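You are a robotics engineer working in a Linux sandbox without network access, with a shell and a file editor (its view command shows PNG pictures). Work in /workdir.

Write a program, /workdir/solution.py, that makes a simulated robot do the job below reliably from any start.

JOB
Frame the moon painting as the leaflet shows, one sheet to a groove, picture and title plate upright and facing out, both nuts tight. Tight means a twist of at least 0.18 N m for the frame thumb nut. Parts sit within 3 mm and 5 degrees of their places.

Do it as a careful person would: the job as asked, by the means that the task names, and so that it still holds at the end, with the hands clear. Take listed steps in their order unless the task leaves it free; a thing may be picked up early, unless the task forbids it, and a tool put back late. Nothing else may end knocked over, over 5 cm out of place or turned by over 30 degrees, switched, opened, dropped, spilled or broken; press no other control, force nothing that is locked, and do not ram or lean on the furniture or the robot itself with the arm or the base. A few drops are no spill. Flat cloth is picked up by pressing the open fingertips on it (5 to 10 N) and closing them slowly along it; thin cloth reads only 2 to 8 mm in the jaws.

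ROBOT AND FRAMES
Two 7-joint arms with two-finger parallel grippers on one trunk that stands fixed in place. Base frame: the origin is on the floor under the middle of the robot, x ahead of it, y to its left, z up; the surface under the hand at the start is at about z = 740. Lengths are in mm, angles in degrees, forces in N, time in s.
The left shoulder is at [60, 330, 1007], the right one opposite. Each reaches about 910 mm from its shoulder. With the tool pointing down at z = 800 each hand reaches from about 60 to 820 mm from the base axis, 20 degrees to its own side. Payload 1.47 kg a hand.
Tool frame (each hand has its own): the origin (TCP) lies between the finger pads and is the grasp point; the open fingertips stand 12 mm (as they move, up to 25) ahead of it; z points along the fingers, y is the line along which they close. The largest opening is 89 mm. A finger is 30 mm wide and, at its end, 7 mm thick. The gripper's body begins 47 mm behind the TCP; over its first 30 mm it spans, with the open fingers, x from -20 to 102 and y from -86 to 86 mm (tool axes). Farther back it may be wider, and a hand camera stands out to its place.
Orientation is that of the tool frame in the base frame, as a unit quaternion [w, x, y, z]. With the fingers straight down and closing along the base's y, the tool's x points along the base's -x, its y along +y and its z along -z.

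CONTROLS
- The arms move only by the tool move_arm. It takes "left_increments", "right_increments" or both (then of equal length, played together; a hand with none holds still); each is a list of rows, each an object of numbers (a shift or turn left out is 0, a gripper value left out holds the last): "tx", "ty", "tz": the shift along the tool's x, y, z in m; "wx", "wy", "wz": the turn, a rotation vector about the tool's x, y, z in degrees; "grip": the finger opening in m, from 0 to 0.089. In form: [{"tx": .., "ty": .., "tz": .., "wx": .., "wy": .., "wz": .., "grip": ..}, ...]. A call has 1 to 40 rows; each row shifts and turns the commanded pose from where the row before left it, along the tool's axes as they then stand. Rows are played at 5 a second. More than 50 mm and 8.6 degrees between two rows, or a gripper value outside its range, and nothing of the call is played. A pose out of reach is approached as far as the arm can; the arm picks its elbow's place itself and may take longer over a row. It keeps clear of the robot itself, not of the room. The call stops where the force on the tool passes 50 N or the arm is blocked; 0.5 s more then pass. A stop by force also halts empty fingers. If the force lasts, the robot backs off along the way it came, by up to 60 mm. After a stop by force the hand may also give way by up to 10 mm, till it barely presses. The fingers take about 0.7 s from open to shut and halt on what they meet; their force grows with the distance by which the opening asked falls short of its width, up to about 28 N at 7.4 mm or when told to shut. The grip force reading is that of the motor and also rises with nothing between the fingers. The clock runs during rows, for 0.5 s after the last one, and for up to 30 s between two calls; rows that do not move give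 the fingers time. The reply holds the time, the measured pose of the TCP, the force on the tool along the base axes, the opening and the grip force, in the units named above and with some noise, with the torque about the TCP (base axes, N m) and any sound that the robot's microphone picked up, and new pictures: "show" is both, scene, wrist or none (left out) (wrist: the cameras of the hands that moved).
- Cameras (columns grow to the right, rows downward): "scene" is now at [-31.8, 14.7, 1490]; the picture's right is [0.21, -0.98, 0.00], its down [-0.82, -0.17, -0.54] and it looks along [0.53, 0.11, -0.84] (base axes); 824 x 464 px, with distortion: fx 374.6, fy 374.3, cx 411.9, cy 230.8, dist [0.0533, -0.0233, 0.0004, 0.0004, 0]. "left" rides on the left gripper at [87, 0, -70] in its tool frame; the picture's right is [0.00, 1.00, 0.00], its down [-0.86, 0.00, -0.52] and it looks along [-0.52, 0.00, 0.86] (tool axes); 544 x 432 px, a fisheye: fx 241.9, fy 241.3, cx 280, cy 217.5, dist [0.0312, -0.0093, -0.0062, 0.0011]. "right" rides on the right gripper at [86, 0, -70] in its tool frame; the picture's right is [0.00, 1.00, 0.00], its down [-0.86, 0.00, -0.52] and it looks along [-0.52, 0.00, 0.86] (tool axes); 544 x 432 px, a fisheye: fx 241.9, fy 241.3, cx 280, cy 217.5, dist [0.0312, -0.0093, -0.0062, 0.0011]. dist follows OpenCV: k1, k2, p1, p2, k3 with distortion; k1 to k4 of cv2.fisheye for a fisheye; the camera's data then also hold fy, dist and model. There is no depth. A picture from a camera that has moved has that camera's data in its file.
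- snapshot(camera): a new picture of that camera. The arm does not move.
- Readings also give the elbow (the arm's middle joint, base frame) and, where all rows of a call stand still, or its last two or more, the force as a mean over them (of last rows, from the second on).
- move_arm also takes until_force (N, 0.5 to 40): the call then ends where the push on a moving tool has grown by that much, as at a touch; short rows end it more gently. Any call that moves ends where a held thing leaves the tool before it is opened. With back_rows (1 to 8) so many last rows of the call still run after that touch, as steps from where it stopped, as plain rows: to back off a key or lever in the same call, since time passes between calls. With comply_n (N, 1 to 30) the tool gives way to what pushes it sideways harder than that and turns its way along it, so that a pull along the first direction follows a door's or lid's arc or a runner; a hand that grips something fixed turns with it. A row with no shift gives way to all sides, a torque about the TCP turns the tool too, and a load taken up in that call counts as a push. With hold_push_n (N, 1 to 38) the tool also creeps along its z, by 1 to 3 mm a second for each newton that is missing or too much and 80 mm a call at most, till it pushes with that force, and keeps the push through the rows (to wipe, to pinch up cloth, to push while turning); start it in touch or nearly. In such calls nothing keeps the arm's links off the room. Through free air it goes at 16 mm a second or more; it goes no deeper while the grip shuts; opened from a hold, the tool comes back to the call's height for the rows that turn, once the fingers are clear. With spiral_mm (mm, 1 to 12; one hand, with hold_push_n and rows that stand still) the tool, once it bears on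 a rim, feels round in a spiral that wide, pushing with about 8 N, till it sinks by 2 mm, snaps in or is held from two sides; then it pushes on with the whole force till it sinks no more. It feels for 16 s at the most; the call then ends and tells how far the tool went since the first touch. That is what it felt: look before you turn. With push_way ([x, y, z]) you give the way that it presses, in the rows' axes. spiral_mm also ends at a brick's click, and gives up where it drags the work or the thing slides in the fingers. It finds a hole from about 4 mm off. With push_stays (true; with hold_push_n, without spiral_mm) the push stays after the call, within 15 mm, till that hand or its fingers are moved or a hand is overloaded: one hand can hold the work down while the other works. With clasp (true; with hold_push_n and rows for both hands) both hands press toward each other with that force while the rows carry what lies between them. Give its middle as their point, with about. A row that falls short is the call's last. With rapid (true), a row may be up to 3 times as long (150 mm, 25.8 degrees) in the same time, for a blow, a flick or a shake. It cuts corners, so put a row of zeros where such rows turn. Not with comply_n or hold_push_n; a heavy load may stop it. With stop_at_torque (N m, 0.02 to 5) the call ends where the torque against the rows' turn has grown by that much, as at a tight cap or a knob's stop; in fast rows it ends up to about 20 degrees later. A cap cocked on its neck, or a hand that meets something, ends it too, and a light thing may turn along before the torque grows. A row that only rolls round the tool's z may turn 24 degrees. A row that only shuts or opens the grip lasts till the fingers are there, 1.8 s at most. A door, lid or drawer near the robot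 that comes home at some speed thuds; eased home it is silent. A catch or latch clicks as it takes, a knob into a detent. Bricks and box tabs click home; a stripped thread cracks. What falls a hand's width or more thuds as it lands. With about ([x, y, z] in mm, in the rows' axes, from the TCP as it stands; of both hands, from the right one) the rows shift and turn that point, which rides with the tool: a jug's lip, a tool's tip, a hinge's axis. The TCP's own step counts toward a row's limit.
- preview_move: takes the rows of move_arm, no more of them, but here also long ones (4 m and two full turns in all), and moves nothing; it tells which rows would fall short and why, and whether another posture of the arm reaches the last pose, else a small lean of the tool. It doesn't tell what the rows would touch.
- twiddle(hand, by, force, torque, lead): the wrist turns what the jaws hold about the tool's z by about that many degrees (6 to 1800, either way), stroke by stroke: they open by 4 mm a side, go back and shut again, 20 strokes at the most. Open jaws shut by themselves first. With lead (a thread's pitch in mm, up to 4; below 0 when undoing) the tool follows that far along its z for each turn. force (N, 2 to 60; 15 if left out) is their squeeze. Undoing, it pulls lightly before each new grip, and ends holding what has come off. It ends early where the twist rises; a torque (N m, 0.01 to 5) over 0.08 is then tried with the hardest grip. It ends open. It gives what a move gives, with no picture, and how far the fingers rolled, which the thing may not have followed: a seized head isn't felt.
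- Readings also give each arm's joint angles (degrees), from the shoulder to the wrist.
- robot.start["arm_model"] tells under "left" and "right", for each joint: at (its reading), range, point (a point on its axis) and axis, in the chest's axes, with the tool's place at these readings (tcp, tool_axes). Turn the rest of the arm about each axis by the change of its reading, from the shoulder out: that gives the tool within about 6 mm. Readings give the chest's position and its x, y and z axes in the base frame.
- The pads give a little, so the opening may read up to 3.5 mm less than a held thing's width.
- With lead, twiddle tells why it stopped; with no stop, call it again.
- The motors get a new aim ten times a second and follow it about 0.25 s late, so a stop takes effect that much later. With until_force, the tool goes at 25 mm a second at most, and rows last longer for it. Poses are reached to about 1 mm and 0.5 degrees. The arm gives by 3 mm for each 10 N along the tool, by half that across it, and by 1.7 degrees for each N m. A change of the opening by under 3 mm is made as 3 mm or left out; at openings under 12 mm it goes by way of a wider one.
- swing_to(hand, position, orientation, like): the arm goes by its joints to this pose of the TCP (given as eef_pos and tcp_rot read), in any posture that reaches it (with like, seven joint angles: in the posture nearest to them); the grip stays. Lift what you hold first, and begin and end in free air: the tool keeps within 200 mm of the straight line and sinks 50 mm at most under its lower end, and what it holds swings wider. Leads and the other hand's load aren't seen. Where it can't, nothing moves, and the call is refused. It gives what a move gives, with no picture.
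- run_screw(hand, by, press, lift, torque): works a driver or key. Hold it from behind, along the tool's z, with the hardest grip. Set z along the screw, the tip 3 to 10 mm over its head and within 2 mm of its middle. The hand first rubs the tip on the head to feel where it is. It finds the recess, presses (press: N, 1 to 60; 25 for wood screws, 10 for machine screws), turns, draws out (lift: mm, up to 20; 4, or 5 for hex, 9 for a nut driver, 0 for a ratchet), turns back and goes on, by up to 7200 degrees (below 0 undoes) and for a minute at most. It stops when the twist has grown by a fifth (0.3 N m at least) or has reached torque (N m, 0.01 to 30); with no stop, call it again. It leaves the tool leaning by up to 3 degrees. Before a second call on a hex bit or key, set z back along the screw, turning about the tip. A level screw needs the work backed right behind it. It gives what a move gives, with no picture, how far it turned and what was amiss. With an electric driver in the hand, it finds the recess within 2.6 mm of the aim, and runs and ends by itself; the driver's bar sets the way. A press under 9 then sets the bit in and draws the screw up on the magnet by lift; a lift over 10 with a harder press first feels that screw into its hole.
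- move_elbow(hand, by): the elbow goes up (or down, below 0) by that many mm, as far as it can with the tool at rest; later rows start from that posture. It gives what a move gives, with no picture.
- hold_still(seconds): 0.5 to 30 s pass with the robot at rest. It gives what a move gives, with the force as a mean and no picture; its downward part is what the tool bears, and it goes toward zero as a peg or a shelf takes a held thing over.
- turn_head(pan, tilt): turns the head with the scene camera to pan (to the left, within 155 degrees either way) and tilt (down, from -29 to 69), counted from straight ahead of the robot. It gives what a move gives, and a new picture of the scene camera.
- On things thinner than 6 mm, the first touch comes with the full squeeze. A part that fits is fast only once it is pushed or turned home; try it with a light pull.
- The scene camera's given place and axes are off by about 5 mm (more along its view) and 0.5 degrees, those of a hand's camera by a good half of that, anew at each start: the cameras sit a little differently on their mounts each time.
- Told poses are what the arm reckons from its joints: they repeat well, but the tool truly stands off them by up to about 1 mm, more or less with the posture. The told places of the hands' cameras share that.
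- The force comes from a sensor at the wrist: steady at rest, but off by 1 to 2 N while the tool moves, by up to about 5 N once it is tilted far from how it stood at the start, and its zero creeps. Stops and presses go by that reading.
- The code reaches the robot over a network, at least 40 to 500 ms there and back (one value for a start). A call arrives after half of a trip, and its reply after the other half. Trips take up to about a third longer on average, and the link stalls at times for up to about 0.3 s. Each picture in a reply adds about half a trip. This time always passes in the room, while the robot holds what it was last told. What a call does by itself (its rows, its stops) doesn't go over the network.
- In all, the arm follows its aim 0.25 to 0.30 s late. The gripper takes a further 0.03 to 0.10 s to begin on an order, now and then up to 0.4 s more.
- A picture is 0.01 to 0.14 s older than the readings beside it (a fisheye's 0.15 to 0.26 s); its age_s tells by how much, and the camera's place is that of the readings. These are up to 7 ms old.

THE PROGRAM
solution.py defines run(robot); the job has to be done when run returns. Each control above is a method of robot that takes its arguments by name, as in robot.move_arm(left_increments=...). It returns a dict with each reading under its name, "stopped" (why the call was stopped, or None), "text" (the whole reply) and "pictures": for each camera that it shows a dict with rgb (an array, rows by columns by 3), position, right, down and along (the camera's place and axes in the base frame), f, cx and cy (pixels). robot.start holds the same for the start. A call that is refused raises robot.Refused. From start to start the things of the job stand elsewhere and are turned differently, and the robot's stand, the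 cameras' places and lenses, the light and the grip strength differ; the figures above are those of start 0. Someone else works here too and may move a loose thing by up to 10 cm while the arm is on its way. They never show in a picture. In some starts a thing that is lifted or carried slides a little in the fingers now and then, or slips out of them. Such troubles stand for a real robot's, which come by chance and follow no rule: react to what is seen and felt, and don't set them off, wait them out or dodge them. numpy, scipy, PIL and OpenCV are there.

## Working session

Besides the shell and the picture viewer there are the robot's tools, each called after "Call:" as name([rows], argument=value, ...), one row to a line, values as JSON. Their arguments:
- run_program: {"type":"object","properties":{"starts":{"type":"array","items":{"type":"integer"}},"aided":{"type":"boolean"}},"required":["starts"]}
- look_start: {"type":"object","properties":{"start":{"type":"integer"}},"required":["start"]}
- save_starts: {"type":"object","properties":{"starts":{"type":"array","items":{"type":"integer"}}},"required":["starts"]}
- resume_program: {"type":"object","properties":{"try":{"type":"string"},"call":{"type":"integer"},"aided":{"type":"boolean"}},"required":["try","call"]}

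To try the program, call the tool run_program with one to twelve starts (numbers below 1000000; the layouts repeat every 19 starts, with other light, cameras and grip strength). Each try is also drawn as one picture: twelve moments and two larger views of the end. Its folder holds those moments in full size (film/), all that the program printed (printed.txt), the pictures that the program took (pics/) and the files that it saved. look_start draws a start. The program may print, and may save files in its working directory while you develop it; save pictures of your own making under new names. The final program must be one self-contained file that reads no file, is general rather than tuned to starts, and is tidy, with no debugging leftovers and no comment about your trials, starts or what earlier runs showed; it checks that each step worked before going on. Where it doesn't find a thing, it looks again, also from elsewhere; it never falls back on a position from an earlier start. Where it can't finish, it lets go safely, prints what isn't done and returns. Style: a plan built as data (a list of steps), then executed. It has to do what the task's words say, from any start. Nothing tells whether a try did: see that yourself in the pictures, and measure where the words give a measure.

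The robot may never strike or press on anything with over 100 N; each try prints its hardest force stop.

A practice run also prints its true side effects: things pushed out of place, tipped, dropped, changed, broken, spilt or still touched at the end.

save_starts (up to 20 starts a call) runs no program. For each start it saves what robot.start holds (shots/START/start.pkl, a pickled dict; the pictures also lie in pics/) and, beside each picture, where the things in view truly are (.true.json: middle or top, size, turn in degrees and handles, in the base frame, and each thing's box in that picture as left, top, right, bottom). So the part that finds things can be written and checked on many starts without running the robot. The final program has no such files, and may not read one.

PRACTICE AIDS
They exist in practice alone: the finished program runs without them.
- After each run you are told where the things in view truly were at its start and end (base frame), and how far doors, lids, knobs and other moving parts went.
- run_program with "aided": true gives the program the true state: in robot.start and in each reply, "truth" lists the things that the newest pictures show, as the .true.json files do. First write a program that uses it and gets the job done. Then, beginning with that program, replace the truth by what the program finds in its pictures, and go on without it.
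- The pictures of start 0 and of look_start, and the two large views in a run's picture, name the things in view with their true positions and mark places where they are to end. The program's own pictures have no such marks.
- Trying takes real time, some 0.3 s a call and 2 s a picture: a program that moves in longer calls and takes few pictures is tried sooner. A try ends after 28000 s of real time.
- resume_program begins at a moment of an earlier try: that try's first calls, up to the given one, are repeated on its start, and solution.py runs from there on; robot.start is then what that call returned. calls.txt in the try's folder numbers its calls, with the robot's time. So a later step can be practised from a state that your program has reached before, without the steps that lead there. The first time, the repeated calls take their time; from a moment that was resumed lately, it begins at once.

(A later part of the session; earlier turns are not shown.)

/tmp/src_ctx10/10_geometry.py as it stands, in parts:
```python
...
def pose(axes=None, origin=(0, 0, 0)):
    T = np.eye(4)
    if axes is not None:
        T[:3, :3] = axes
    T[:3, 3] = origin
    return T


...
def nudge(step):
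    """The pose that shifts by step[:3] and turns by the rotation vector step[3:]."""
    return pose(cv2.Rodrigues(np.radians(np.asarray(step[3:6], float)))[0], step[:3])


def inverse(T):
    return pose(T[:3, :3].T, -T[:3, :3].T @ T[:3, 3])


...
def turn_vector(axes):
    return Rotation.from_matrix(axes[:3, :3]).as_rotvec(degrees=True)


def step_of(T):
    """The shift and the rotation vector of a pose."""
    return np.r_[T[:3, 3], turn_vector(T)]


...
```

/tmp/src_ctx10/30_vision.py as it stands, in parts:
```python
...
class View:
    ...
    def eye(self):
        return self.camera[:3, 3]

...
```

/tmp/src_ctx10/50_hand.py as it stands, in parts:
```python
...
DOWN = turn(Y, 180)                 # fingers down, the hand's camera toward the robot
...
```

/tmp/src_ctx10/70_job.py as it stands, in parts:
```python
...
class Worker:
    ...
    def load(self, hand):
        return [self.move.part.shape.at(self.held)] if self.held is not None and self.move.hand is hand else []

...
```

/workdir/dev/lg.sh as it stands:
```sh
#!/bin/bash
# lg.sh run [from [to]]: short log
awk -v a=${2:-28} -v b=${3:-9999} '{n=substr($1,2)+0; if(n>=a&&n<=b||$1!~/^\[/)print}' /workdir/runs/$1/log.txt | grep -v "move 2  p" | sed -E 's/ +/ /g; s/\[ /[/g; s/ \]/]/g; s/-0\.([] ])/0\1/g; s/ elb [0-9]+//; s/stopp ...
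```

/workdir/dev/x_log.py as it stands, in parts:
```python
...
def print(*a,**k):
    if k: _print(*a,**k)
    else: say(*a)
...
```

```bash
cd /workdir && grep -n "SAY\|TAKE\|FLAT\|NEAR\|NO MOVE\|LOWER\|BEARS" runs/038_start72/log.txt | cut -c1-200 | sed -n 1,70p
```

```text
13:[28] TAKE side left lean 0>0 slant 0 op 60  w 36 cost 0.0 at [-95.4 300.4  56.2] tilt 0 to [38.2 81.5 72. ] t0 cpu 41
33:[45] LOWER side True aim [0. 0.] at [ 1.  -0.9 -0. ] turn [-0.2 -0.1  0.1]
37:[48] TAKE side left lean 0>0 slant 0 op 60  w 36 cost 0.0 at [-151.   -84.5   56.3] tilt 0 to [ 38.3 -82.6  71.8] t0 cpu 43
63:[67] LOWER side True aim [0. 0.] at [ 0.3 -2.5 -0. ] turn [-0.4 -0.2 -0.2]
67:[70] TAKE backing board left lean 0>0 slant 0 op 28  w 2 cost 0.0 at [ 57.7 289.8  56.4] tilt 3 to [49.3 -1.3 74. ] t0 cpu 43
76:[83] LOWER backing board True aim [0. 0.] at [ 0.   0.1 14.9] turn [-0.1 -0.2  0.1]
80:[87] TAKE painting right lean 0>0 slant 0 op 28  w 2 cost 0.0 at [ -43.  -289.7   57.1] tilt 3 to [42.5 -1.5 74.1] t0 cpu 44
92:[102] LOWER painting False aim [0. 0.] at [ -0.6   0.2 107. ] turn [-0.1 -0.1 -0.1]
93:[104] BEARS 105 [-0.1, -0.2, 2.1, 0.22, -0.01, 0.0]
98:[108] LOWER painting False aim [ 0.8 -0.6] at [  0.5  -0.4 106.9] turn [ 0.1 -0.  -0.1]
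99:[109] BEARS -81 [0.1, 0.2, 2.0, -0.16, 0.0, -0.01]
104:[113] LOWER painting False aim [1.  0.6] at [  1.5   0.2 107.3] turn [-0.2 -0.2  0.2]
105:[115] BEARS 73 [0.1, -0.2, 1.8, 0.13, 0.02, 0.0]
110:[119] LOWER painting False aim [-0.7 -1. ] at [  0.1  -0.8 106.5] turn [ 0.2 -0.1 -0.3]
111:[120] BEARS 70 [0.2, -0.2, 2.5, 0.18, -0.06, -0.07]
116:[124] LOWER painting True aim [-1.3 -1. ] at [-2.  -1.5 14.3] turn [-0.2  0.1 -0.3]
120:[128] TAKE mount left lean 0>0 slant 0 op 28  w 2 cost 0.0 at [-41.9 289.6  56.7] tilt 1 to [33.8 -1.5 74. ] t0 cpu 44
126:[137] SAY mount: it slipped out of the left hand; looking again.
130:[165] FLAT mount True v [39, 37, 40, 38, 46, 42] at [-35.4 286.6  55.1] normal 84 stand err [ 0.3  1.7 -2.4] tilt 6/5
136:[179] FLAT mount True v [49, 50, 51, 52] at [-35.8 285.9  58. ] normal 85 stand err [-0.   1.   0.5] tilt 5/5
137:[179] NEAR mount True v [49, 50, 51, 52] at [-35.8 285.9  58. ] tilt 5 err [-0.   1.   0.5] /5
138:[179] TAKE mount left lean 0>0 slant 0 op 28  w 2 cost 0.0 at [-35.8 285.9  58. ] tilt 5 to [34.9 -1.7 74. ] t0 cpu 61
147:[192] LOWER mount False aim [0. 0.] at [  0.6  -0.6 105.9] turn [ 0.1  0.1 -0.2]
148:[193] BEARS -55 [-0.1, -0.1, 2.2, -0.12, -0.05, 0.01]
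153:[197] LOWER mount False aim [-0.5  0.8] at [ -0.4   1.3 107.2] turn [0.2 0.1 0. ]
154:[198] BEARS 94 [-0.2, 0.0, 2.6, 0.24, 0.02, 0.02]
159:[202] LOWER mount False aim [-0.7 -0.2] at [ -0.6  -0.5 105.9] turn [-0.2 -0.1 -0. ]
160:[203] BEARS -11 [-0.3, 0.4, 2.8, -0.03, -0.04, -0.01]
165:[207] LOWER mount False aim [0.5 0.9] at [  1.5   0.5 107.4] turn [-0.1 -0.1 -0.2]
166:[208] BEARS 79 [0.2, -0.2, 2.7, 0.21, 0.04, 0.01]
171:[212] LOWER mount False aim [-0.4  0.4] at [ -0.8   1.1 107.2] turn [ 0.  -0.1 -0. ]
172:[213] BEARS 61 [-0.1, -0.5, 2.2, 0.13, 0.05, 0.02]
177:[217] LOWER mount False aim [-1. -1.] at [ -0.6  -0.9 105.8] turn [-0.1  0.   0. ]
178:[218] BEARS -4 [0.1, 0.0, 2.7, -0.01, 0.0, 0.0]
183:[222] LOWER mount False aim [0.3 0.3] at [  0.5   0.4 106.7] turn [ 0.3  0.1 -0. ]
184:[223] BEARS -53 [0.0, -0.2, 1.7, -0.09, 0.0, -0.01]
189:[227] LOWER mount False aim [-2.2 -0.2] at [ -1.6  -0.3 105.8] turn [0.1 0.  0. ]
190:[228] BEARS -63 [0.4, 1.0, 2.4, -0.15, 0.04, -0.01]
195:[232] LOWER mount False aim [ 1.7 -0.7] at [  2.   -1.4 107.3] turn [ 0.   0.1 -0. ]
196:[233] BEARS 26 [0.1, -0.2, 2.3, 0.06, 0.06, 0.0]
201:[237] LOWER mount False aim [-2.8  1.1] at [ -2.2   1.2 107.5] turn [0.1 0.1 0.1]
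202:[239] BEARS 19 [0.2, 0.0, 2.3, 0.04, 0.05, 0.01]
207:[243] LOWER mount False aim [0.2 1.3] at [  0.3   1.4 105.9] turn [-0.3 -0.   0.1]
208:[244] BEARS 101 [-0.3, 0.3, 1.7, 0.17, -0.04, 0.01]
213:[248] LOWER mount False aim [ 0.2 -1.7] at [  0.9  -2.7 106.6] turn [-0.4  0.1  0.1]
214:[249] BEARS -78 [-0.4, 0.6, 3.0, -0.23, 0.02, -0.03]
215:[250] SAY mount: the mount does not go in; looking again.
237:[307] FLAT mount True v [80, 81, 82, 83] at [-44.5 285.4  58.1] normal 85 stand err [-0.7  0.2  0.7] tilt 5/5
238:[307] NEAR mount True v [80, 81, 82, 83] at [-44.5 285.4  58.1] tilt 5 err [-0.7  0.2  0.7] /5
239:[307] TAKE mount left lean 0>0 slant 0 op 28  w 2 cost 0.0 at [-44.5 285.4  58.1] tilt 5 to [34.8 -2.  74. ] t0 cpu 70
248:[320] LOWER mount False aim [-0.  0.] at [  1.    0.4 106.8] turn [-0.   0.1 -0.1]
249:[321] BEARS -16 [0.1, 0.6, 2.5, -0.04, -0.02, -0.02]
254:[325] LOWER mount False aim [-1.  -0.2] at [ -0.1   0.9 106.7] turn [-0.   0.1  0. ]
255:[326] BEARS -45 [-0.6, 0.7, 2.2, -0.1, -0.05, -0.02]
260:[330] LOWER mount False aim [-1.4 -0.7] at [ -0.2  -0.4 106.4] turn [-0.1 -0.   0. ]
261:[331] BEARS -4 [0.2, 0.4, 2.9, -0.01, -0.01, 0.01]
266:[335] LOWER mount False aim [-2.2  0.1] at [ -2.1   0.2 107.9] turn [ 0.  0. -0.]
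267:[336] BEARS -50 [-0.4, 0.2, 2.2, -0.11, -0.02, 0.0]
272:[340] LOWER mount False aim [-1.3  1.4] at [ -1.4   1.6 106.6] turn [ 0.1 -0.1  0. ]
273:[341] BEARS 35 [-0.3, -0.4, 2.7, 0.09, -0.02, 0.01]
278:[345] LOWER mount False aim [0.  1.4] at [ -0.1   1.6 106.8] turn [ 0.1  0.1 -0. ]
279:[346] BEARS 13 [-0.2, 0.0, 2.7, 0.03, -0.01, 0.02]
284:[350] LOWER mount False aim [ 0.3 -1.3] at [  1.   -1.2 106.3] turn [-0.1 -0.1 -0.2]
285:[351] BEARS -44 [-0.2, 0.4, 2.3, -0.1, 0.04, -0.03]
290:[355] LOWER mount False aim [1.1 0.9] at [  1.6   1.3 106.7] turn [ 0.1  0.  -0. ]
291:[356] BEARS 28 [-0.4, -0.3, 2.6, 0.07, 0.01, 0.0]
296:[360] LOWER mount False aim [-1.2 -0.8] at [  0.1  -1.2 106.6] turn [-0.1 -0.1 -0.1]
297:[361] BEARS -90 [0.4, -0.4, 2.1, -0.19, 0.06, 0.0]
302:[365] LOWER mount False aim [-1.5 -0. ] at [ -0.9  -0.2 106.8] turn [0.1 0.  0.3]
303:[366] BEARS 16 [-0.2, -0.2, 2.5, 0.04, 0.02, 0.0]
```

```bash
cd /workdir && W=190 dev/lg.sh 038_start72 0 128
```

```text
[27] find_standing other v [] sup 0.98 n 366 d [9.4 -2.7 -0.8] 0.4 
[27] locate_stand other v [2, 0, 1] sup 0.90 n 496 d [0.1 -0.3 0.2] 0.0 
[27] stand backing board [2, 0, 1] sup [0.91, 0.91, 0.93] d [-2.3 -0.3 -0.1] err [0.3 0.7 -1.1] tilt 3.1/3
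[27] locate_stand other v [6, 7, 9] sup 0.90 n 562 d [0. 0. 0.1] 0.1 
[27] stand pane [6, 7, 9] sup [0.28, 0.53, 0.52] d [2.5 0.3 -0.1] err [-3.7 1.6 -1.] tilt 2.6/3
[27] locate_stand other v [2, 0, 3] sup 0.93 n 563 d [0 -0.4 0.3] 0.1 
[27] stand mount [2, 0, 3] sup [0.82, 0.82, 0.47] d [-1.9 -0.4 0.2] err [0.7 1.5 -0.8] tilt 1.5/3
[27] locate_stand other v [8, 6, 9] sup 0.84 n 565 d [0.1 -0.2 0.1] 0.0 
[27] stand painting [8, 6, 9] sup [0.89, 0.76, 0.4] d [-3. 0.2 0.6] err [-3.1 2.5 -0.3] tilt 3.4/3
[27] locate_stand other v [8, 6, 9] sup 0.84 n 674 d [-0.4 -0.5 0.3] 0.0 err [-3.5 1.5 -12.2] tilt 0.0/0
[27] stand plate [8, 6, 9] sup [0.76, 0.8, 0.76] d [0.1 0.1 0.1] err [-2.9 2.1 -1.4] tilt 4.0/0
[27] FOUND [('rail', [-89.0, 32.0, 7.0], 0, True), ('side', [-151.0, -84.0, 56.0], 0, True), ('side', [-95.0, 300.0, 56.0], 0, True), ('nut', [18.0, 156.0, 7.0], 0, True), ('nut', [-33.0, -1
[28] TAKE side left lean 0>0 slant 0 op 60 w 36 cost 0.0 at [-95.4 300.4 56.2] tilt 0 to [38.2 81.5 72.] t0 cpu 41
[31] sight SIDE v [12] sup 0.97 n 122 d [-0.7 -1.9 0] 1.1 err [-1.7 -0.1 -1.3] tilt 0.1/0
[33] t125 l move 12 until_=5 p [333.1 396.5 857.2] F [-0.2 -0.7 0.1] T [0.11, -0.02, -0.01] op 59.8 
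[34] sight SIDE v [13] sup 0.89 n 88 d [0. -0.1 0.4] 0.7 err [-1.7 -0.3 -0.9] tilt 0.1/0
[38] t136 l move 3 until_=4 p [473.7 184.1 1017.7] F [-0.2 -0.4 -0.4] T [0.06, -0.05, 0.0] op 36.0 
[39] foot/line_up FOOT v [14] sup 0.85 n 133 d [0.7 -1. 0] 0.2 err [-0.9 0 -1.5] tilt 0.0/0
[39] foot/line_up FOOT v [14] sup 0.86 n 133 d [-2.6 0. 0] 1.8 err [-0.6 -0.1 -1.5] tilt 0.0/0
[39] foot/line_up FOOT v [14] sup 0.85 n 134 d [2.7 -0.2 0] 1.8 err [-1.1 0 -1.5] tilt 0.0/0
[39] foot/line_up FOOT v [14] sup 0.51 n 126 d [-1.6 0.7 0] 1.2 err [3.3 0.6 -1.5] tilt 0.0/0
[39] foot/line_up FOOT v [14] sup 0.76 n 140 d [4.8 -0.2 0] 3.1 err [-1.9 0.2 -1.5] tilt 0.0/0
[39] held v 14 sup 0.86 n 105 x2 d [0.6 0.7 4.8] [0 1.3 0.] err [-0.1 -0.8 -0.8] tilt 1.3/1
[40] t138 l move 3 until_=4 p [474.4 183. 1022.5] F [-0.2 -0.7 -0.4] T [0.09, -0.04, -0.02] op 36.0 
[41] foot/line_up FOOT v [15] sup 0.92 n 143 d [0. -0.5 0] 0.0 err [-0.9 -0.5 -1.5] tilt 0.0/0
[41] held v 15 sup 0.88 n 104 x1 d [-0.1 0. 0.1] [0 0.1 0.] err [0.1 -1.2 -1.3] tilt 0.3/1
[42] t142 l move 40 until_=3.5 p [475. 183.5 1004.5] F [0.1 -0.6 0.4] T [0.04, -0.05, 0.0] op 36.0 row 9: TOUCH 
[43] t143 l move 3 hold_p=8.0 p [475.3 183.3 1004.5] F [-1.7 -0.1 7.4] T [0.11, 0.18, 0.0] op 36.0 
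[44] t153 l move 3 hold_p=6.0 spiral=2.5 p [473.7 182. 938.5] F [0. -0.5 -0.7] T [0.08, -0.01, -0.01] op 36.0 
[45] t158 l move 22 until_=10 p [475.1 182.3 877.9] F [-1.9 -2. 5.2] T [0.04, -0.01, 0.01] op 36.0 
[45] LOWER side True aim [0. 0.] at [1. -0.9 0] turn [-0.2 -0.1 0.1]
[48] foot/shows_seated FOOT v [16] sup 0.90 n 238 d [-0.3 0.9 -0.2] 0.0 err [-1.2 0.4 -1.7] tilt 0.0/0
[48] shows_seated SIDE v [16] sup 0.85 n 101 d [0 -1. -0.2] 0.1 err [-0.5 -0.6 -1.8] tilt 0.1/0
[48] TAKE side left lean 0>0 slant 0 op 60 w 36 cost 0.0 at [-151. -84.5 56.3] tilt 0 to [38.3 -82.6 71.8] t0 cpu 43
[51] sight SIDE v [17] sup 1.00 n 122 d [2.4 -0.4 -0.2] 0.4 err [-0.8 2. -1.4] tilt 0.0/0
[53] t177 l move 12 until_=5 p [292.9 11.7 857.8] F [-0.1 -0.7 0.1] T [0.1, -0.01, -0.02] op 59.5 
[54] sight SIDE v [18] sup 1.00 n 122 d [0 0.4 0.4] 0.1 err [-0.8 2.4 -0.9] tilt 0.0/0
[58] t187 l move 3 until_=4 p [479.9 18.6 1018.3] F [0. -0.6 -0.4] T [0.09, -0.02, 0.0] op 36.0 
[59] foot/line_up FOOT v [19] sup 0.82 n 139 d [1.2 1.5 0] 0.0 err [0 1.9 -1.5] tilt 0.0/0
[59] foot/line_up FOOT v [19] sup 0.82 n 140 d [2.7 0.4 0] 1.9 err [-0.2 1.9 -1.5] tilt 0.0/0
[59] foot/line_up FOOT v [19] sup 0.81 n 138 d [-2.7 -0.2 0.] 1.8 err [0.2 1.9 -1.5] tilt 0.0/0
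[59] foot/line_up FOOT v [19] sup 0.82 n 142 d [5.3 0.9 0] 3.6 err [-0.5 1.9 -1.5] tilt 0.0/0
[59] foot/line_up FOOT v [19] sup 0.80 n 136 d [-5.5 -0.4 0.] 3.7 err [0.3 2. -1.4] tilt 0.0/0
[59] held v 19 sup 0.89 n 109 x4 d [0 0.6 17.1] [0. 0.1 0.] err [-0.6 1. -0.5] tilt 0.0/0
[60] t190 l move 4 until_=4 p [481.3 19.7 1035.] F [-0.1 -0.6 -0.4] T [0.09, -0.02, -0.01] op 36.0 
[61] foot/line_up FOOT v [20] sup 0.83 n 141 d [-0.1 -0.3 0] 0.1 err [-0.1 1.6 -1.5] tilt 0.0/0
[61] foot/line_up FOOT v [20] sup 0.83 n 143 d [2.7 0.4 0] 1.8 err [-0.3 1.5 -1.5] tilt 0.0/0
[61] foot/line_up FOOT v [20] sup 0.84 n 141 d [-2.7 -0.3 0] 1.9 err [0. 1.6 -1.5] tilt 0.0/0
[61] foot/line_up FOOT v [20] sup 0.84 n 147 d [5.2 0.8 -0.1] 3.6 err [-0.7 1.4 -1.5] tilt 0.0/0
[61] foot/line_up FOOT v [20] sup 0.56 n 133 d [-1.7 0.2 0] 1.2 err [3.9 2.4 -1.5] tilt 0.0/0
[61] held v 20 sup 0.89 n 109 x1 d [-0.4 0.1 0.7] [0. 0.2 0] err [-0.3 1.4 -1.6] tilt 0.2/0
[62] t194 l move 40 until_=3.5 p [481.3 19.2 1017.9] F [0.4 -0.8 -0.2] T [0.09, 0.03, -0.01] op 36.0 row 10: TOUCH 
[63] t195 l move 3 hold_p=8.0 p [481.5 19. 1017.9] F [-1.4 1.1 9.2] T [0.21, 0.27, -0.02] op 36.0 
[64] t206 l move 3 hold_p=6.0 spiral=2.5 p [477.1 19.7 953.2] F [-0.3 1.4 0.7] T [0.33, 0.06, -0.01] op 36.0 
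[65] t211 l move 22 until_=10 p [479.5 16.6 896.5] F [-1.7 -0.6 0.] T [0.06, 0.07, 0.0] op 36.0 row 22: TOUCH 
[66] t213 l move 6 hold_p=4.5 p [480.6 17.3 891.3] F [-2.2 2.3 2.5] T [0.07, -0.01, -0.02] op 36.0 
[67] t214 l move 3 hold_p=5.0 p [480.9 17.1 891.3] F [-2.8 2.7 4.2] T [0.09, 0.04, -0.01] op 36.0 
[67] LOWER side True aim [0. 0.] at [0.3 -2.5 0] turn [-0.4 -0.2 -0.2]
[70] foot/shows_seated FOOT v [21] sup 0.93 n 194 d [-0.1 -1.5 0.] 0.3 err [-0.2 1.1 -1.5] tilt 0.0/0
[70] shows_seated SIDE v [21] sup 0.84 n 100 d [0.1 0.7 -0.1] 0.0 err [-0.5 2.2 -1.5] tilt 0.0/0
[70] TAKE backing board left lean 0>0 slant 0 op 28 w 2 cost 0.0 at [57.7 289.8 56.4] tilt 3 to [49.3 -1.3 74.] t0 cpu 43
[75] stand backing board [22, 23] sup [1.0, 0.4, 0.3] d [-1.6 -0.1 0.1] err [-0.3 0.6 -1.] tilt 4.8/5
[77] t231 l move 7 until_=5 p [489.3 392.7 872.1] F [0.1 -0.6 -0.1] T [0.09, 0.01, -0.01] op 27.5 
[81] t240 l move 3 until_=4 p [487.8 102.3 1005.] F [0. -0.4 -0.4] T [0.05, 0.01, -0.01] op 2.4 
[82] foot/line_up FOOT v [24] sup 0.94 n 189 d [-0.3 -0.5 0.] 0.1 err [-0.6 0.6 -1.4] tilt 0.0/0
[82] held v 24 sup 0.94 n 83 x1 d [0 0.9 0.] [0. 0 0.2] err [-0.7 2.1 -1.3] tilt 0.2/0
[83] t248 l move 34 until_=3.5 p [487.9 101.1 904.4] F [-0.1 -0.5 -0.3] T [0.09, -0.01, -0.02] op 2.4 
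[83] LOWER backing board True aim [0. 0.] at [0. 0.1 14.9] turn [-0.1 -0.2 0.1]
[86] foot/shows_seated FOOT v [25] sup 0.94 n 195 d [0.1 0.3 0.1] 0.2 err [-0.5 0.8 -1.4] tilt 0.0/0
[86] shows_seated SHEET v [25] sup 1.00 n 56 d [0.3 0. 0.1] 0.1 err [-0.4 1.2 -1.3] tilt 0.1/0
[87] TAKE painting right lean 0>0 slant 0 op 28 w 2 cost 0.0 at [-43. -289.7 57.1] tilt 3 to [42.5 -1.5 74.1] t0 cpu 44
[92] stand painting [26, 27] sup [0.83, 0.54, 0.27] d [0. -1.1 -0.2] err [-2.1 1.4 -0.5] tilt 4.4/5
[94] t271 r move 7 until_=5 p [408. -190.8 872.2] F [0.1 0.2 0.4] T [-0.02, 0.02, 0.0] op 27.5 
[98] t280 r move 3 until_=4 p [480.1 101.1 1003.] F [-0.1 0.2 0.] T [-0.02, 0.0, 0.02] op 2.4 
[99] foot/line_up FOOT v [28] sup 0.92 n 198 d [-2.4 0.5 0.] 0.1 err [-2.9 1.3 -1.4] tilt 0.0/0
[99] held v 28 sup 0.98 n 83 x1 d [0 1.7 0] [-0.1 0. 0.1] err [-1.7 1. -1.3] tilt 0.1/0
[100] t283 r move 3 until_=4 p [476.4 101. 1003.3] F [-0.1 0.1 0.1] T [0.0, 0.0, 0.02] op 2.4 
[101] foot/line_up FOOT v [29] sup 0.96 n 180 d [0.1 -0.3 0.] 0.1 err [-2.8 1. -1.5] tilt 0.0/0
[101] held v 29 sup 0.98 n 83 x1 d [0 0 0.] [0. 0. 0.] err [-1.4 1.5 -1.2] tilt 0.1/0
[102] t286 r move 34 until_=3.5 p [476.3 101.2 996.1] F [0. 0.2 0.5] T [0.03, 0.01, 0.01] op 2.4 row 6: TOUCH 
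[102] LOWER painting False aim [0. 0.] at [-0.6 0.2 107.] turn [-0.1 -0.1 -0.1]
[104] BEARS 105 [-0.1, -0.2, 2.1, 0.22, -0.01, 0.0]
[106] t290 r move 3 until_=4 p [477.3 101.2 1004.3] F [0. 0.4 0.1] T [-0.03, 0.0, 0.02] op 2.4 
[107] foot/line_up FOOT v [30] sup 0.95 n 180 d [-0.1 -0.2 0] 0.0 err [-2.9 0.9 -1.5] tilt 0.0/0
[107] held v 30 sup 0.98 n 83 x1 d [0. -0.1 0.] [0.1 0. 0] err [-1.8 1.6 -1.5] tilt 0.1/0
[108] t293 r move 34 until_=3.5 p [477.3 100.2 996.] F [-0.2 -0.1 0.6] T [0.01, -0.02, 0.02] op 2.4 row 6: TOUCH 
[108] LOWER painting False aim [0.8 -0.6] at [0.5 -0.4 106.9] turn [0.1 0 -0.1]
[109] BEARS -81 [0.1, 0.2, 2.0, -0.16, 0.0, -0.01]
[111] t296 r move 3 until_=4 p [476.9 101. 1003.8] F [0. 0.3 -0.1] T [-0.04, 0.01, 0.02] op 2.4 
[112] foot/line_up FOOT v [31] sup 0.94 n 180 d [-0.2 0.1 0] 0.1 err [-3. 1. -1.5] tilt 0.0/0
[112] held v 31 sup 0.98 n 83 x1 d [0 0. 0.] [0. 0. 0.] err [-1.7 1.1 -1.6] tilt 0.3/1
[113] t299 r move 34 until_=3.5 p [478. 101.3 996.4] F [0.1 0. 0.8] T [0.0, 0.02, 0.02] op 2.4 row 5: TOUCH 
[113] LOWER painting False aim [1. 0.6] at [1.5 0.2 107.3] turn [-0.2 -0.2 0.2]
[115] BEARS 73 [0.1, -0.2, 1.8, 0.13, 0.02, 0.0]
[117] t304 r move 3 until_=4 p [476.6 101.1 1004.2] F [0. 0.4 0.] T [-0.04, 0.01, 0.02] op 2.4 
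[118] foot/line_up FOOT v [32] sup 0.97 n 180 d [0 0.1 0] 0.1 err [-3.1 1.1 -1.5] tilt 0.0/0
[118] held v 32 sup 0.98 n 83 x1 d [0 0. 0] [0 0. 0.] err [-1.4 1.4 -1.6] tilt 0.2/0
[119] t307 r move 34 until_=3.5 p [476.6 100. 995.6] F [0. 0. 0.6] T [0.0, 0.02, 0.01] op 2.4 row 6: TOUCH 
[119] LOWER painting False aim [-0.7 -1.] at [0.1 -0.8 106.5] turn [0.2 -0.1 -0.3]
[120] BEARS 70 [0.2, -0.2, 2.5, 0.18, -0.06, -0.07]
[122] t310 r move 3 until_=4 p [477.1 100.4 1003.5] F [-0.3 0.4 0.1] T [-0.04, -0.02, 0.02] op 2.4 
[123] foot/line_up FOOT v [33] sup 0.95 n 180 d [0.2 0.1 0] 0.0 err [-2.9 1.2 -1.5] tilt 0.0/0
[123] held v 33 sup 0.98 n 83 x1 d [0 0. 0] [0 0. 0.] err [-1.9 1.8 -1.8] tilt 0.3/0
[124] t319 r move 34 until_=3.5 p [475. 99.8 903.4] F [-0.3 0.4 0.] T [-0.03, 0.05, 0.04] op 2.4 
[124] LOWER painting True aim [-1.3 -1.] at [-2. -1.5 14.3] turn [-0.2 0.1 -0.3]
[127] foot/shows_seated FOOT v [34] sup 0.91 n 181 d [0.2 -0.4 0] 0.1 err [-2.7 0.7 -1.5] tilt 0.0/0
[127] shows_seated SHEET v [34] sup 0.84 n 53 d [-1.5 0 0.1] 1.8 err [2.1 0.9 -1.4] tilt 1.8/0
[128] TAKE mount left lean 0>0 slant 0 op 28 w 2 cost 0.0 at [-41.9 289.6 56.7] tilt 1 to [33.8 -1.5 74.] t0 cpu 44
```

```bash
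cd /workdir && cat dev/dv.py | head -40; cat > dev/t72.py <<'EOF'
import sys; sys.path.insert(0,'/workdir/dev')
from dv import *
D=pickle.load(open('/workdir/runs/038_start72/rec.pkl','rb'))
for n in range(24,36):
    p=D['pics'][n]; pic=p['picture']
    axes=np.array([pic['right'],pic['down'],pic['along']]).T
    tool=pose(Rotation.from_matrix(axes).as_matrix(),pic['position'])@inverse(p['told'])
    print(n,p['hand'],p['why'],tool[:3,3].round(1),turn_vector(tool@DOWN).round(1),[(t['name'][:9],t['centre'],t.get('turn',t.get('yaw')),t['tilt']) for t in p['truth'] if t['name'] in('moon painting','frame foot','grooved frame side')])
print({k:step_of(v).round(2) for k,v in D['errors'].items()})
print(D['pics'][30]['truth'][0])
EOF
python3 dev/t72.py
```

```text
import sys,glob,json,pickle,os
src=''.join(open(f).read() for f in sorted(glob.glob(os.environ.get('SRC','/workdir/src')+'/*.py')))
exec(compile(src,'src','exec'))
np.set_printoptions(precision=2,suppress=True,linewidth=170)
def loadpic(png):
    d=json.load(open(png.replace('.png','.json')));d['rgb']=cv2.imread(png)[:,:,::-1].copy();return d
def qpose(r,h):
    q=r[h+'_tcp_rot'];return pose(Rotation.from_quat([q[1],q[2],q[3],q[0]]).as_matrix(),r[h+'_eef_pos'])
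def tile(ims,cols):
    H=max(i.shape[0] for i in ims);W=max(i.shape[1] for i in ims)
    rows=(len(ims)+cols-1)//cols
    M=np.zeros((rows*H,cols*W,3),np.uint8)
    for k,i in enumerate(ims):
        if i.ndim==2: i=np.dstack([i]*3)
        M[k//cols*H:k//cols*H+i.shape[0],k%cols*W:k%cols*W+i.shape[1]]=i
    return M
def draw(view,terms=(),x=None,sc=2,crop=None,pts=None):
    im=cv2.resize(view.rgb[:,:,::-1],None,fx=sc,fy=sc,interpolation=cv2.INTER_CUBIC)
    for t in terms:
        if t.view is not view: continue
        px=view.pixels(place(t.where(x),t.points));m=t.misses(x)
        for p,mm,s in zip(px,m,t.strength):
            c=(0,255,0) if abs(mm)<0.9 and s>0.3 else (0,0,255)
            cv2.circle(im,tuple(int(round(a)) for a in (p+0.5)*sc-0.5),1 if sc>1.5 else 0,c,-1)
    if pts is not None:
        for p in view.project(pts): cv2.circle(im,tuple(int(round(a)) for a in (p+0.5)*sc-0.5),1 if sc>1.5 else 0,(255,0,255),-1)
    if crop: im=im[int(crop[1]*sc):int(crop[3]*sc),int(crop[0]*sc):int(crop[2]*sc)]
    return im
def ortho(view,T,ur,vr,sc=10,gr=5,gamma=0.7):
    U,V=np.meshgrid(np.arange(ur[0],ur[1],1/sc),np.arange(vr[0],vr[1],1/sc))
    m=view.project(place(T,np.stack([U,V,0*U],-1))).astype(np.float32)
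    im=cv2.remap(view.rgb,m[...,0],m[...,1],cv2.INTER_CUBIC)[:,:,::-1].copy()
    im=(255*(im/255.)**gamma).astype(np.uint8)
    if gr:
        for a in np.arange(np.ceil(ur[0]/gr)*gr,ur[1],gr):
            for b in np.arange(np.ceil(vr[0]/gr)*gr,vr[1],gr):
                cv2.circle(im,(int(round((a-ur[0])*sc)),int(round((b-vr[0])*sc))),1,(0,255,0),-1)
            cv2.putText(im,'%d'%a,(int((a-ur[0])*sc)-6,10),0,0.35,(0,255,255),1)
        for b in np.arange(np.ceil(vr[0]/gr)*gr,vr[1],gr): cv2.putText(im,'%d'%b,(0,int((b-vr[0])*sc)+4),0,0.35,(0,255,255),1)
    return im
24 left line_up [ 488.   103.2 1005.6] [-0.5  0.2 91.2] [('frame foo', [470.0, 100.0, 829.0], -89.0, 0), ('grooved f', [476.0, 182.0, 824.0], -88.0, 0), ('grooved f', [480.0, 18.0, 824.0], 91.0, 0), ('moon pain', [406.0, -192.0, 808.0], -88.0, 5)]
25 left confirm [487.8 101.6 952.4] [-0.4  0.2 91.3] [('frame foo', [470.0, 100.0, 829.0], -89.0, 0), ('grooved f', [476.0, 181.0, 824.0], -88.0, 0), ('grooved f', [480.0, 18.0, 824.0], 91.0, 0), ('moon pain', [406.0, -192.0, 808.0], -88.0, 5)]
26 right approach [ 344.6 -191.1  924.6] [ -0.1   0.1 -88.5] [('frame foo', [470.0, 100.0, 829.0], -89.0, 0), ('grooved f', [476.0, 181.0, 824.0], -88.0, 0), ('grooved f', [480.0, 18.0, 824.0], 91.0, 0), ('moon pain', [406.0, -192.0, 808.0], -88.0, 5)]
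27 right approach [ 404.4 -189.9  924.4] [ -0.1   0.1 -88.5] [('frame foo', [470.0, 100.0, 829.0], -89.0, 0), ('grooved f', [476.0, 181.0, 824.0], -88.0, 0), ('grooved f', [480.0, 18.0, 824.0], 91.0, 0), ('moon pain', [406.0, -192.0, 808.0], -88.0, 5)]
28 right line_up [ 477.7  101.5 1003.3] [ -0.    0.1 -88.4] [('frame foo', [470.0, 100.0, 829.0], -89.0, 0), ('grooved f', [476.0, 181.0, 824.0], -88.0, 0), ('grooved f', [480.0, 18.0, 824.0], 91.0, 0), ('moon pain', [481.0, 101.0, 940.0], -88.0, 0)]
29 right line_up [ 474.1  101.  1003.4] [ -0.    0.1 -88.9] [('frame foo', [470.0, 100.0, 829.0], -89.0, 0), ('grooved f', [476.0, 181.0, 824.0], -88.0, 0), ('grooved f', [480.0, 18.0, 824.0], 91.0, 0), ('moon pain', [477.0, 100.0, 940.0], -89.0, 0)]
30 right line_up [ 474.8  101.1 1004. ] [ -0.1   0.1 -88.9] [('frame foo', [470.0, 100.0, 829.0], -89.0, 0), ('grooved f', [476.0, 181.0, 824.0], -88.0, 0), ('grooved f', [480.0, 18.0, 824.0], 91.0, 0), ('moon pain', [478.0, 100.0, 941.0], -89.0, 0)]
31 right line_up [ 474.6  101.  1003.9] [ -0.1  -0.4 -88.4] [('frame foo', [470.0, 100.0, 829.0], -89.0, 0), ('grooved f', [476.0, 181.0, 824.0], -88.0, 0), ('grooved f', [480.0, 18.0, 824.0], 91.0, 0), ('moon pain', [478.0, 100.0, 941.0], -88.0, 1)]
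32 right line_up [ 474.   100.8 1004. ] [  0.1   0.1 -88.9] [('frame foo', [470.0, 100.0, 829.0], -89.0, 0), ('grooved f', [476.0, 181.0, 824.0], -88.0, 0), ('grooved f', [480.0, 18.0, 824.0], 91.0, 0), ('moon pain', [477.0, 100.0, 941.0], -89.0, 0)]
33 right line_up [ 474.8  100.6 1003.8] [ -0.4  -0.  -88.5] [('frame foo', [470.0, 100.0, 829.0], -89.0, 0), ('grooved f', [476.0, 181.0, 824.0], -88.0, 0), ('grooved f', [480.0, 18.0, 824.0], 91.0, 0), ('moon pain', [478.0, 99.0, 941.0], -88.0, 0)]
34 right confirm [472.9 100.1 951.7] [ -0.4   0.  -89. ] [('frame foo', [470.0, 100.0, 829.0], -89.0, 0), ('grooved f', [476.0, 181.0, 824.0], -88.0, 0), ('grooved f', [480.0, 18.0, 824.0], 91.0, 0), ('moon pain', [475.0, 100.0, 826.0], -88.0, 0)]
35 left approach [329.4 388.2 925.9] [ 0.2  0.1 91.7] [('frame foo', [470.0, 100.0, 829.0], -89.0, 0), ('grooved f', [476.0, 181.0, 824.0], -88.0, 0), ('grooved f', [480.0, 18.0, 824.0], 91.0, 0), ('moon pain', [475.0, 100.0, 826.0], -88.0, 0)]
{'left': array([ 0.5 , -3.26, -2.64, -0.09, -0.21,  0.22]), 'right': array([-0.02, -0.38,  5.14, -0.24, -0.18,  0.39])}
{'name': 'frame foot', 'centre': [470.0, 100.0, 829.0], 'size': [220.0, 90.0, 154.0], 'yaw': -89.0, 'tilt': 0, 'foot_top_z': [752.0, 905.0]}
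```

```bash
cd /workdir && cat > dev/t_told.py <<'EOF'
import sys,re; sys.path.insert(0,'/workdir/dev')
from dv import *
for run in sorted(glob.glob('/workdir/runs/%s_start*'%sys.argv[1])):
    D=pickle.load(open(run+'/rec.pkl','rb'))
    L=[l for l in open(run+'/all.txt') if l.split()[3]=='look' or l.split()[2]=='look']
    out={'left':[],'right':[]}
    for p,l in zip(D['pics'],L):
        pic=p['picture'];a,b,_=[eval(s) for s in re.findall(r'\[[^\]]*\]',l)]
        T=nudge(np.r_[a,b])@inverse(DOWN)
        axes=np.array([pic['right'],pic['down'],pic['along']]).T
        tool=pose(Rotation.from_matrix(axes).as_matrix(),pic['position'])@inverse(p['told'])
        out[p['hand']].append(step_of(inverse(T)@tool))
    print(run[-7:],len(L),len(D['pics']),*[(np.mean(v,0).round(1),np.std(v,0).round(2).max()) for v in out.values()])
EOF
python3 dev/t_told.py 038; sed -n 98,103p runs/038_start72/all.txt
```

```text
start67 81 81 (array([ 0.4,  0.3,  0.4, -0.1,  0. ,  0. ]), np.float64(0.39)) (array([ 0.9,  1. ,  0.2, -0.1, -0. ,  0. ]), np.float64(0.73))
start68 122 122 (array([-0.4,  0. ,  0.2,  0. ,  0.1, -0. ]), np.float64(0.33)) (array([-1.1,  0.3,  0.2, -0. ,  0.1, -0. ]), np.float64(0.72))
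start69 253 253 (array([ 0.5,  0.5,  0.1,  0. , -0. ,  0. ]), np.float64(0.45)) (array([ 1.1,  1.7, -0.1, -0. , -0. , -0. ]), np.float64(1.2))
start70 67 67 (array([-0.2, -0.6, -0.1, -0.1, -0. , -0.1]), np.float64(0.47)) (array([ 0.1, -1.6,  0.1,  0. , -0. ,  0. ]), np.float64(1.18))
start71 64 64 (array([ 0.8,  0.5,  0. ,  0.1, -0. ,  0. ]), np.float64(0.35)) (array([0.1, 1.4, 0.1, 0. , 0.1, 0. ]), np.float64(0.83))
start72 286 286 (array([-0.7, -0.4, -0.4,  0. , -0.1,  0. ]), np.float64(0.41)) (array([-0.9, -1.7, -0.2,  0. ,  0. , -0. ]), np.float64(1.15))
start73 101 101 (array([ 0.2, -0.8,  0.2, -0. ,  0. , -0. ]), np.float64(0.46)) (array([ 1.2, -1.2, -0. , -0.1,  0. ,  0. ]), np.float64(0.91))
start74 87 87 (array([-0.5, -0.8,  0.2, -0. , -0. , -0. ]), np.float64(0.4)) (array([-0.3, -1.5, -0.1, -0. , -0. , -0.1]), np.float64(1.29))
start75 88 88 (array([ 0.2,  0.2, -0.1,  0. , -0. , -0. ]), np.float64(0.26)) (array([ 0.6,  1. , -0.2,  0. , -0.1,  0. ]), np.float64(0.76))
start76 109 109 (array([-0.3, -0.3,  0.2,  0.1,  0.1, -0.1]), np.float64(0.42)) (array([-0.9, -1.5,  0. ,  0. ,  0. , -0.1]), np.float64(1.12))
start77 162 162 (array([ 0.3,  0.2, -0.4,  0. , -0. ,  0. ]), np.float64(0.33)) (array([0.2, 1.2, 0. , 0.1, 0. , 0. ]), np.float64(0.74))
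start78 96 96 (array([ 0.1, -0.9, -0. ,  0.1, -0.1, -0.1]), np.float64(0.46)) (array([ 1.1, -1. ,  0.1,  0.1, -0. , -0. ]), np.float64(0.95))
98 r follow settle 3 [480.1, 101.1, 1003.0] [-0.0, -0.0, -88.38] [36.0, 26.0, 14.0, 76.0, -6.0, 78.0, -42.0]
99 r stay look 1 [480.0, 101.3, 1003.2] [-0.0, -0.0, -88.38] [36.0, 26.0, 14.0, 76.0, -6.0, 78.0, -42.0]
100 r follow settle 3 [476.4, 101.0, 1003.3] [-0.0, -0.0, -88.87] [36.0, 26.0, 14.0, 78.0, -6.0, 78.0, -42.0]
101 r stay look 1 [476.4, 101.0, 1003.3] [-0.0, -0.0, -88.87] [36.0, 26.0, 14.0, 78.0, -6.0, 78.0, -42.0]
102 r follow lower 34 [476.3, 101.2, 996.1] [-0.13, -0.13, -88.87] [36.0, 26.0, 14.0, 78.0, -6.0, 76.0, -41.0]
103 r follow bearing_point 2 [476.2, 101.3, 996.0] [-0.13, -0.13, -88.87] [36.0, 26.0, 14.0, 79.0, -6.0, 76.0, -41.0]
```

```bash
cd /workdir && cat > dev/t_told.py <<'EOF'
import sys,re; sys.path.insert(0,'/workdir/dev')
from dv import *
for run in sorted(glob.glob('/workdir/runs/%s_start*'%sys.argv[1])):
    D=pickle.load(open(run+'/rec.pkl','rb'))
    L=[l for l in open(run+'/all.txt') if l.split()[3]=='look' or l.split()[2]=='look']
    out={'left':[],'right':[]}
    for p,l in zip(D['pics'],L):
        pic=p['picture'];a,b,_=[eval(s) for s in re.findall(r'\[[^\]]*\]',l)]
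        T=nudge(np.r_[a,b])@inverse(DOWN)
        out[p['hand']].append((T,np.array(pic['position']),p['told'],p['error']))
    for h,v in out.items():
        A=np.vstack([np.c_[T[:3,:3],np.eye(3)] for T,c,_,_ in v]);b=np.concatenate([c-T[:3,3] for T,c,_,_ in v])
        x=np.linalg.lstsq(A,b,rcond=None)[0]
        print(run[-7:],h[0],'m',x[:3].round(1),'e',x[3:].round(1),'res',(A@x-b).reshape(-1,3).std(0).round(2),'told',v[0][2][:3,3].round(1),'err',step_of(v[-1][3]).round(1))
EOF
python3 dev/t_told.py 038; cat start0/pics/000_right.json
```

```text
start67 l m [ 86.3  -0.  -69.8] e [ 0.4 -0.2  0.6] res [0.15 0.15 0.18] told [ 86.   -0.3 -70.7] err [ 0.1 -1.7 -4.9 -0.  -0.1  0. ]
start67 r m [ 86.2  -0.  -69.8] e [ 1.1 -0.2  0.2] res [0.17 0.16 0.18] told [ 85.2  -0.5 -70.2] err [ 1.1 -1.7 -1.4 -0.3  0.1 -0.1]
start68 l m [ 86.2   0.  -69.8] e [-0.4 -0.   0.6] res [0.16 0.17 0.18] told [ 86.7  -0.  -70.5] err [-0.5  0.8  1.2 -0.2  0.2 -0.3]
start68 r m [ 86.2  -0.  -70.2] e [-1.  -0.5 -0.2] res [0.15 0.17 0.15] told [ 87.3  -0.4 -70.1] err [-2.7 -2.3  6.  -0.  -0.1  0.1]
start69 l m [ 86.3  -0.  -69.8] e [ 0.3 -0.5  0.8] res [0.18 0.18 0.18] told [ 85.9  -0.6 -70.7] err [ 4.2 -0.6  0.9 -0.2  0.3  0. ]
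start69 r m [ 86.3   0.  -69.8] e [ 1.1 -1.1  0.2] res [0.17 0.16 0.17] told [ 85.   -1.1 -69.9] err [ 1.8 -0.  -5.7  0.2  0.1 -0. ]
start70 l m [ 86.3  -0.  -70.5] e [-0.   0.6  0.2] res [0.18 0.15 0.16] told [ 86.2   0.8 -70.6] err [ 1.1  0.4  0.2 -0.3 -0.   0.3]
start70 r m [ 86.2   0.  -70. ] e [-0.4  1.5  0.1] res [0.23 0.17 0.17] told [ 86.5   1.8 -70.3] err [ 0.2  0.5 -1.  -0.5  0.5 -0.1]
start71 l m [ 86.2   0.  -69.7] e [ 0.2 -0.5  0.8] res [0.16 0.16 0.14] told [ 85.7  -0.6 -70.6] err [ 1.1 -1.3  1.9 -0.4  0.2  0. ]
start71 r m [ 86.3  -0.  -69.9] e [ 0.8 -1.2  0.1] res [0.12 0.18 0.15] told [ 85.5  -1.1 -69.9] err [ 1.7 -1.3 -3.5 -0.1  0.6 -0.1]
start72 l m [ 86.2  -0.  -70. ] e [-0.2  0.5  0.6] res [0.17 0.18 0.16] told [ 86.5   0.4 -70.4] err [ 0.5 -3.3 -2.6 -0.1 -0.2  0.2]
start72 r m [ 86.2  -0.  -70.2] e [-1.   1.1 -0.1] res [0.16 0.19 0.14] told [ 87.4   1.1 -70. ] err [-0.  -0.4  5.1 -0.2 -0.2  0.4]
start73 l m [ 86.3  -0.  -69.9] e [0.4 0.5 0.8] res [0.17 0.17 0.16] told [ 86.    0.5 -70.8] err [ 3.6 -0.4  3.7  0.2 -0.2  0. ]
start73 r m [ 86.3  -0.  -69.8] e [0.7 1.5 0.2] res [0.17 0.17 0.18] told [ 85.9   1.7 -69.7] err [ 0.8  0.8 -3.4 -0.2  0.1 -0.1]
start74 l m [ 86.3  -0.  -70. ] e [-0.1  0.7  0.7] res [0.17 0.16 0.16] told [ 86.2   0.8 -71. ] err [-0.3  1.1 -0.9 -0.   0.  -0. ]
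start74 r m [ 84.8   0.  -67.5] e [-0.7  1.6  0. ] res [0.14 0.16 0.12] told [ 85.4   1.7 -67.7] err [  2.8   1.4 -13.1   0.   -0.4  -0. ]
start75 l m [ 86.3  -0.  -70.1] e [ 0.2 -0.3  0.4] res [0.18 0.17 0.18] told [ 86.2  -0.3 -70.4] err [ 0.6 -0.4  5.8 -0.2  0.   0.2]
start75 r m [ 86.3  -0.  -70.1] e [ 0.9 -0.7 -0.1] res [0.15 0.18 0.18] told [ 85.5  -0.6 -69.8] err [ 0.1  0.2  5.7 -0.1  0.   0.1]
start76 l m [ 86.3   0.  -69.9] e [-0.4  0.5  0.8] res [0.17 0.17 0.16] told [ 86.4   0.6 -70.8] err [ 0.5 -2.2  6.2 -0.2 -0.1 -0.1]
start76 r m [ 86.3  -0.1 -70.1] e [-1.3  0.9 -0. ] res [0.16 0.17 0.16] told [ 87.4   0.8 -70.1] err [-0.3 -0.5 -8.  -0.2  0.   0.3]
start77 l m [ 86.3   0.  -70. ] e [ 0.2 -0.4  0.4] res [0.15 0.15 0.15] told [ 86.1  -0.3 -70.1] err [-0.5 -0.3  1.2 -0.2 -0.1  0. ]
start77 r m [ 86.2  -0.  -69.9] e [ 0.8 -0.8  0.1] res [0.17 0.15 0.17] told [ 85.7  -1.  -70. ] err [-3.6 -0.3 -1.9 -0.2 -0.3  0.3]
start78 l m [ 86.3   0.  -69.8] e [0.3 0.5 0.8] res [0.18 0.15 0.18] told [ 85.9   0.7 -70.7] err [ 2.6 -2.8  1.9 -0.1  0.2 -0.4]
start78 r m [ 86.3  -0.  -70. ] e [0.5 1.3 0. ] res [0.16 0.15 0.17] told [ 85.8   1.3 -70.1] err [ 1.5  1.4  3.5 -0.1  0.6 -0.3]
{"position": [291.6, -266.2, 1156.5], "right": [-0.0026, 1.0, 0.0013], "down": [0.8552, 0.0016, 0.5183], "along": [0.5183, 0.0025, -0.8552], "f": 241.9, "cx": 280.0, "cy": 217.5, "fy": 241.3, "dist": [0.0312, -0.0093, -0.0062, 0.0011], "model": "fisheye", "age_s": 0.222}
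```

```bash
cd /workdir && cat > dev/t_told2.py <<'EOF'
import sys,re; sys.path.insert(0,'/workdir/dev')
from dv import *
for run in sorted(glob.glob('/workdir/runs/%s_start*'%sys.argv[1])):
    D=pickle.load(open(run+'/rec.pkl','rb'))
    L=[l for l in open(run+'/all.txt') if l.split()[3]=='look' or l.split()[2]=='look']
    out={'left':[],'right':[]}
    for p,l in zip(D['pics'],L):
        pic=p['picture'];a,b,_=[eval(s) for s in re.findall(r'\[[^\]]*\]',l)]
        T=nudge(np.r_[a,b])@inverse(DOWN)
        axes=np.array([pic['right'],pic['down'],pic['along']]).T
        tool=pose(Rotation.from_matrix(axes).as_matrix(),pic['position'])@inverse(p['told'])
        out[p['hand']].append((T,turn_vector(tool[:3,:3]@T[:3,:3].T),np.array(pic['position'])))
    for h,v in out.items():
        A=np.vstack([np.c_[T[:3,:3],np.eye(3)] for T,*_ in v]);b=np.concatenate([c for _,c,_ in v])
        x=np.linalg.lstsq(A,b,rcond=None)[0]
        A2=np.vstack([np.c_[T[:3,:3],np.eye(3),np.cross(Z,T[:3,3]-(450,100,0))*np.pi/180] for T,*_ in v]);b2=np.concatenate([c-T[:3,3] for T,_,c in v])
        y=np.linalg.lstsq(A2,b2,rcond=None)[0]
        print(run[-7:],h[0],'tool-frame',x[:3].round(2),'base',x[3:].round(2),'res',(A@x-b).reshape(-1,3).std(0).round(2),'e',y[3:].round(2))
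EOF
python3 dev/t_told2.py 038
```

```text
start67 l tool-frame [-0.08  0.01 -0.03] base [-0.08 -0.02 -0.07] res [0.04 0.05 0.04] e [ 0.36 -0.19  0.59  0.  ]
start67 r tool-frame [-0.08 -0.01 -0.08] base [-0.08 -0.01 -0.09] res [0.04 0.04 0.04] e [ 1.04 -0.2   0.16  0.01]
start68 l tool-frame [0.04 0.08 0.  ] base [ 0.01 -0.07  0.02] res [0.05 0.04 0.05] e [-0.45 -0.04  0.64 -0.  ]
start68 r tool-frame [-0.03  0.11 -0.05] base [ 0.02 -0.07  0.  ] res [0.05 0.04 0.05] e [-0.99 -0.55 -0.18  0.02]
start69 l tool-frame [ 0.01 -0.01  0.13] base [-0.01  0.02  0.1 ] res [0.05 0.04 0.05] e [ 0.29 -0.54  0.79  0.  ]
start69 r tool-frame [-0.01 -0.01  0.04] base [-0.01  0.02  0.07] res [0.04 0.05 0.05] e [ 1.1  -1.16  0.23 -0.01]
start70 l tool-frame [-0.09 -0.02 -0.1 ] base [-0.04 -0.01 -0.03] res [0.05 0.04 0.05] e [0.01 0.6  0.19 0.01]
start70 r tool-frame [ 0.01 -0.03  0.01] base [-0.02 -0.01 -0.  ] res [0.04 0.03 0.05] e [-0.4   1.49  0.09  0.01]
start71 l tool-frame [ 0.12 -0.   -0.08] base [ 0.07 -0.01 -0.09] res [0.03 0.04 0.04] e [ 0.2  -0.46  0.81  0.01]
start71 r tool-frame [ 0.04  0.03 -0.1 ] base [ 0.07 -0.03 -0.11] res [0.03 0.04 0.06] e [ 0.75 -1.15  0.12  0.01]
start72 l tool-frame [ 0.04 -0.06 -0.06] base [ 0.05  0.06 -0.1 ] res [0.05 0.05 0.05] e [-0.22  0.5   0.64  0.  ]
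start72 r tool-frame [ 0.01 -0.01 -0.12] base [ 0.05  0.06 -0.11] res [0.05 0.04 0.05] e [-0.97  1.06 -0.13 -0.01]
start73 l tool-frame [-0.02  0.01  0.06] base [-0.07 -0.    0.06] res [0.04 0.04 0.04] e [ 0.38  0.52  0.8  -0.  ]
start73 r tool-frame [-0.11  0.07  0.09] base [-0.07 -0.01  0.05] res [0.05 0.04 0.04] e [0.63 1.48 0.17 0.02]
start74 l tool-frame [-0.04 -0.05 -0.02] base [-0.    0.   -0.01] res [0.04 0.04 0.05] e [-0.11  0.66  0.73  0.01]
start74 r tool-frame [-0.03 -0.04 -0.18] base [-0.    0.   -0.11] res [0.04 0.05 0.04] e [-0.71  1.57  0.04  0.01]
start75 l tool-frame [ 0.02 -0.04  0.01] base [0.   0.04 0.05] res [0.04 0.05 0.04] e [ 0.21 -0.27  0.39 -0.01]
start75 r tool-frame [-0.01 -0.05  0.06] base [0.   0.04 0.04] res [0.05 0.05 0.04] e [ 0.93 -0.66 -0.08 -0.01]
start76 l tool-frame [ 0.02  0.07 -0.1 ] base [ 0.04 -0.07 -0.05] res [0.04 0.04 0.05] e [-0.45  0.49  0.84 -0.01]
start76 r tool-frame [ 0.05 -0.01 -0.16] base [ 0.03 -0.06 -0.1 ] res [0.04 0.04 0.04] e [-1.32  0.91 -0.04  0.  ]
start77 l tool-frame [ 0.03 -0.01  0.03] base [ 0.01 -0.01 -0.01] res [0.04 0.04 0.05] e [ 0.18 -0.37  0.45 -0.01]
start77 r tool-frame [0.06 0.02 0.  ] base [ 0.01  0.01 -0.01] res [0.05 0.04 0.05] e [ 0.77 -0.81  0.08  0.01]
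start78 l tool-frame [ 0.07 -0.03 -0.07] base [ 0.09  0.05 -0.02] res [0.05 0.04 0.04] e [0.32 0.46 0.85 0.01]
start78 r tool-frame [ 0.03 -0.06 -0.06] base [ 0.09  0.08 -0.02] res [0.04 0.04 0.05] e [ 0.56  1.28  0.03 -0.01]
```

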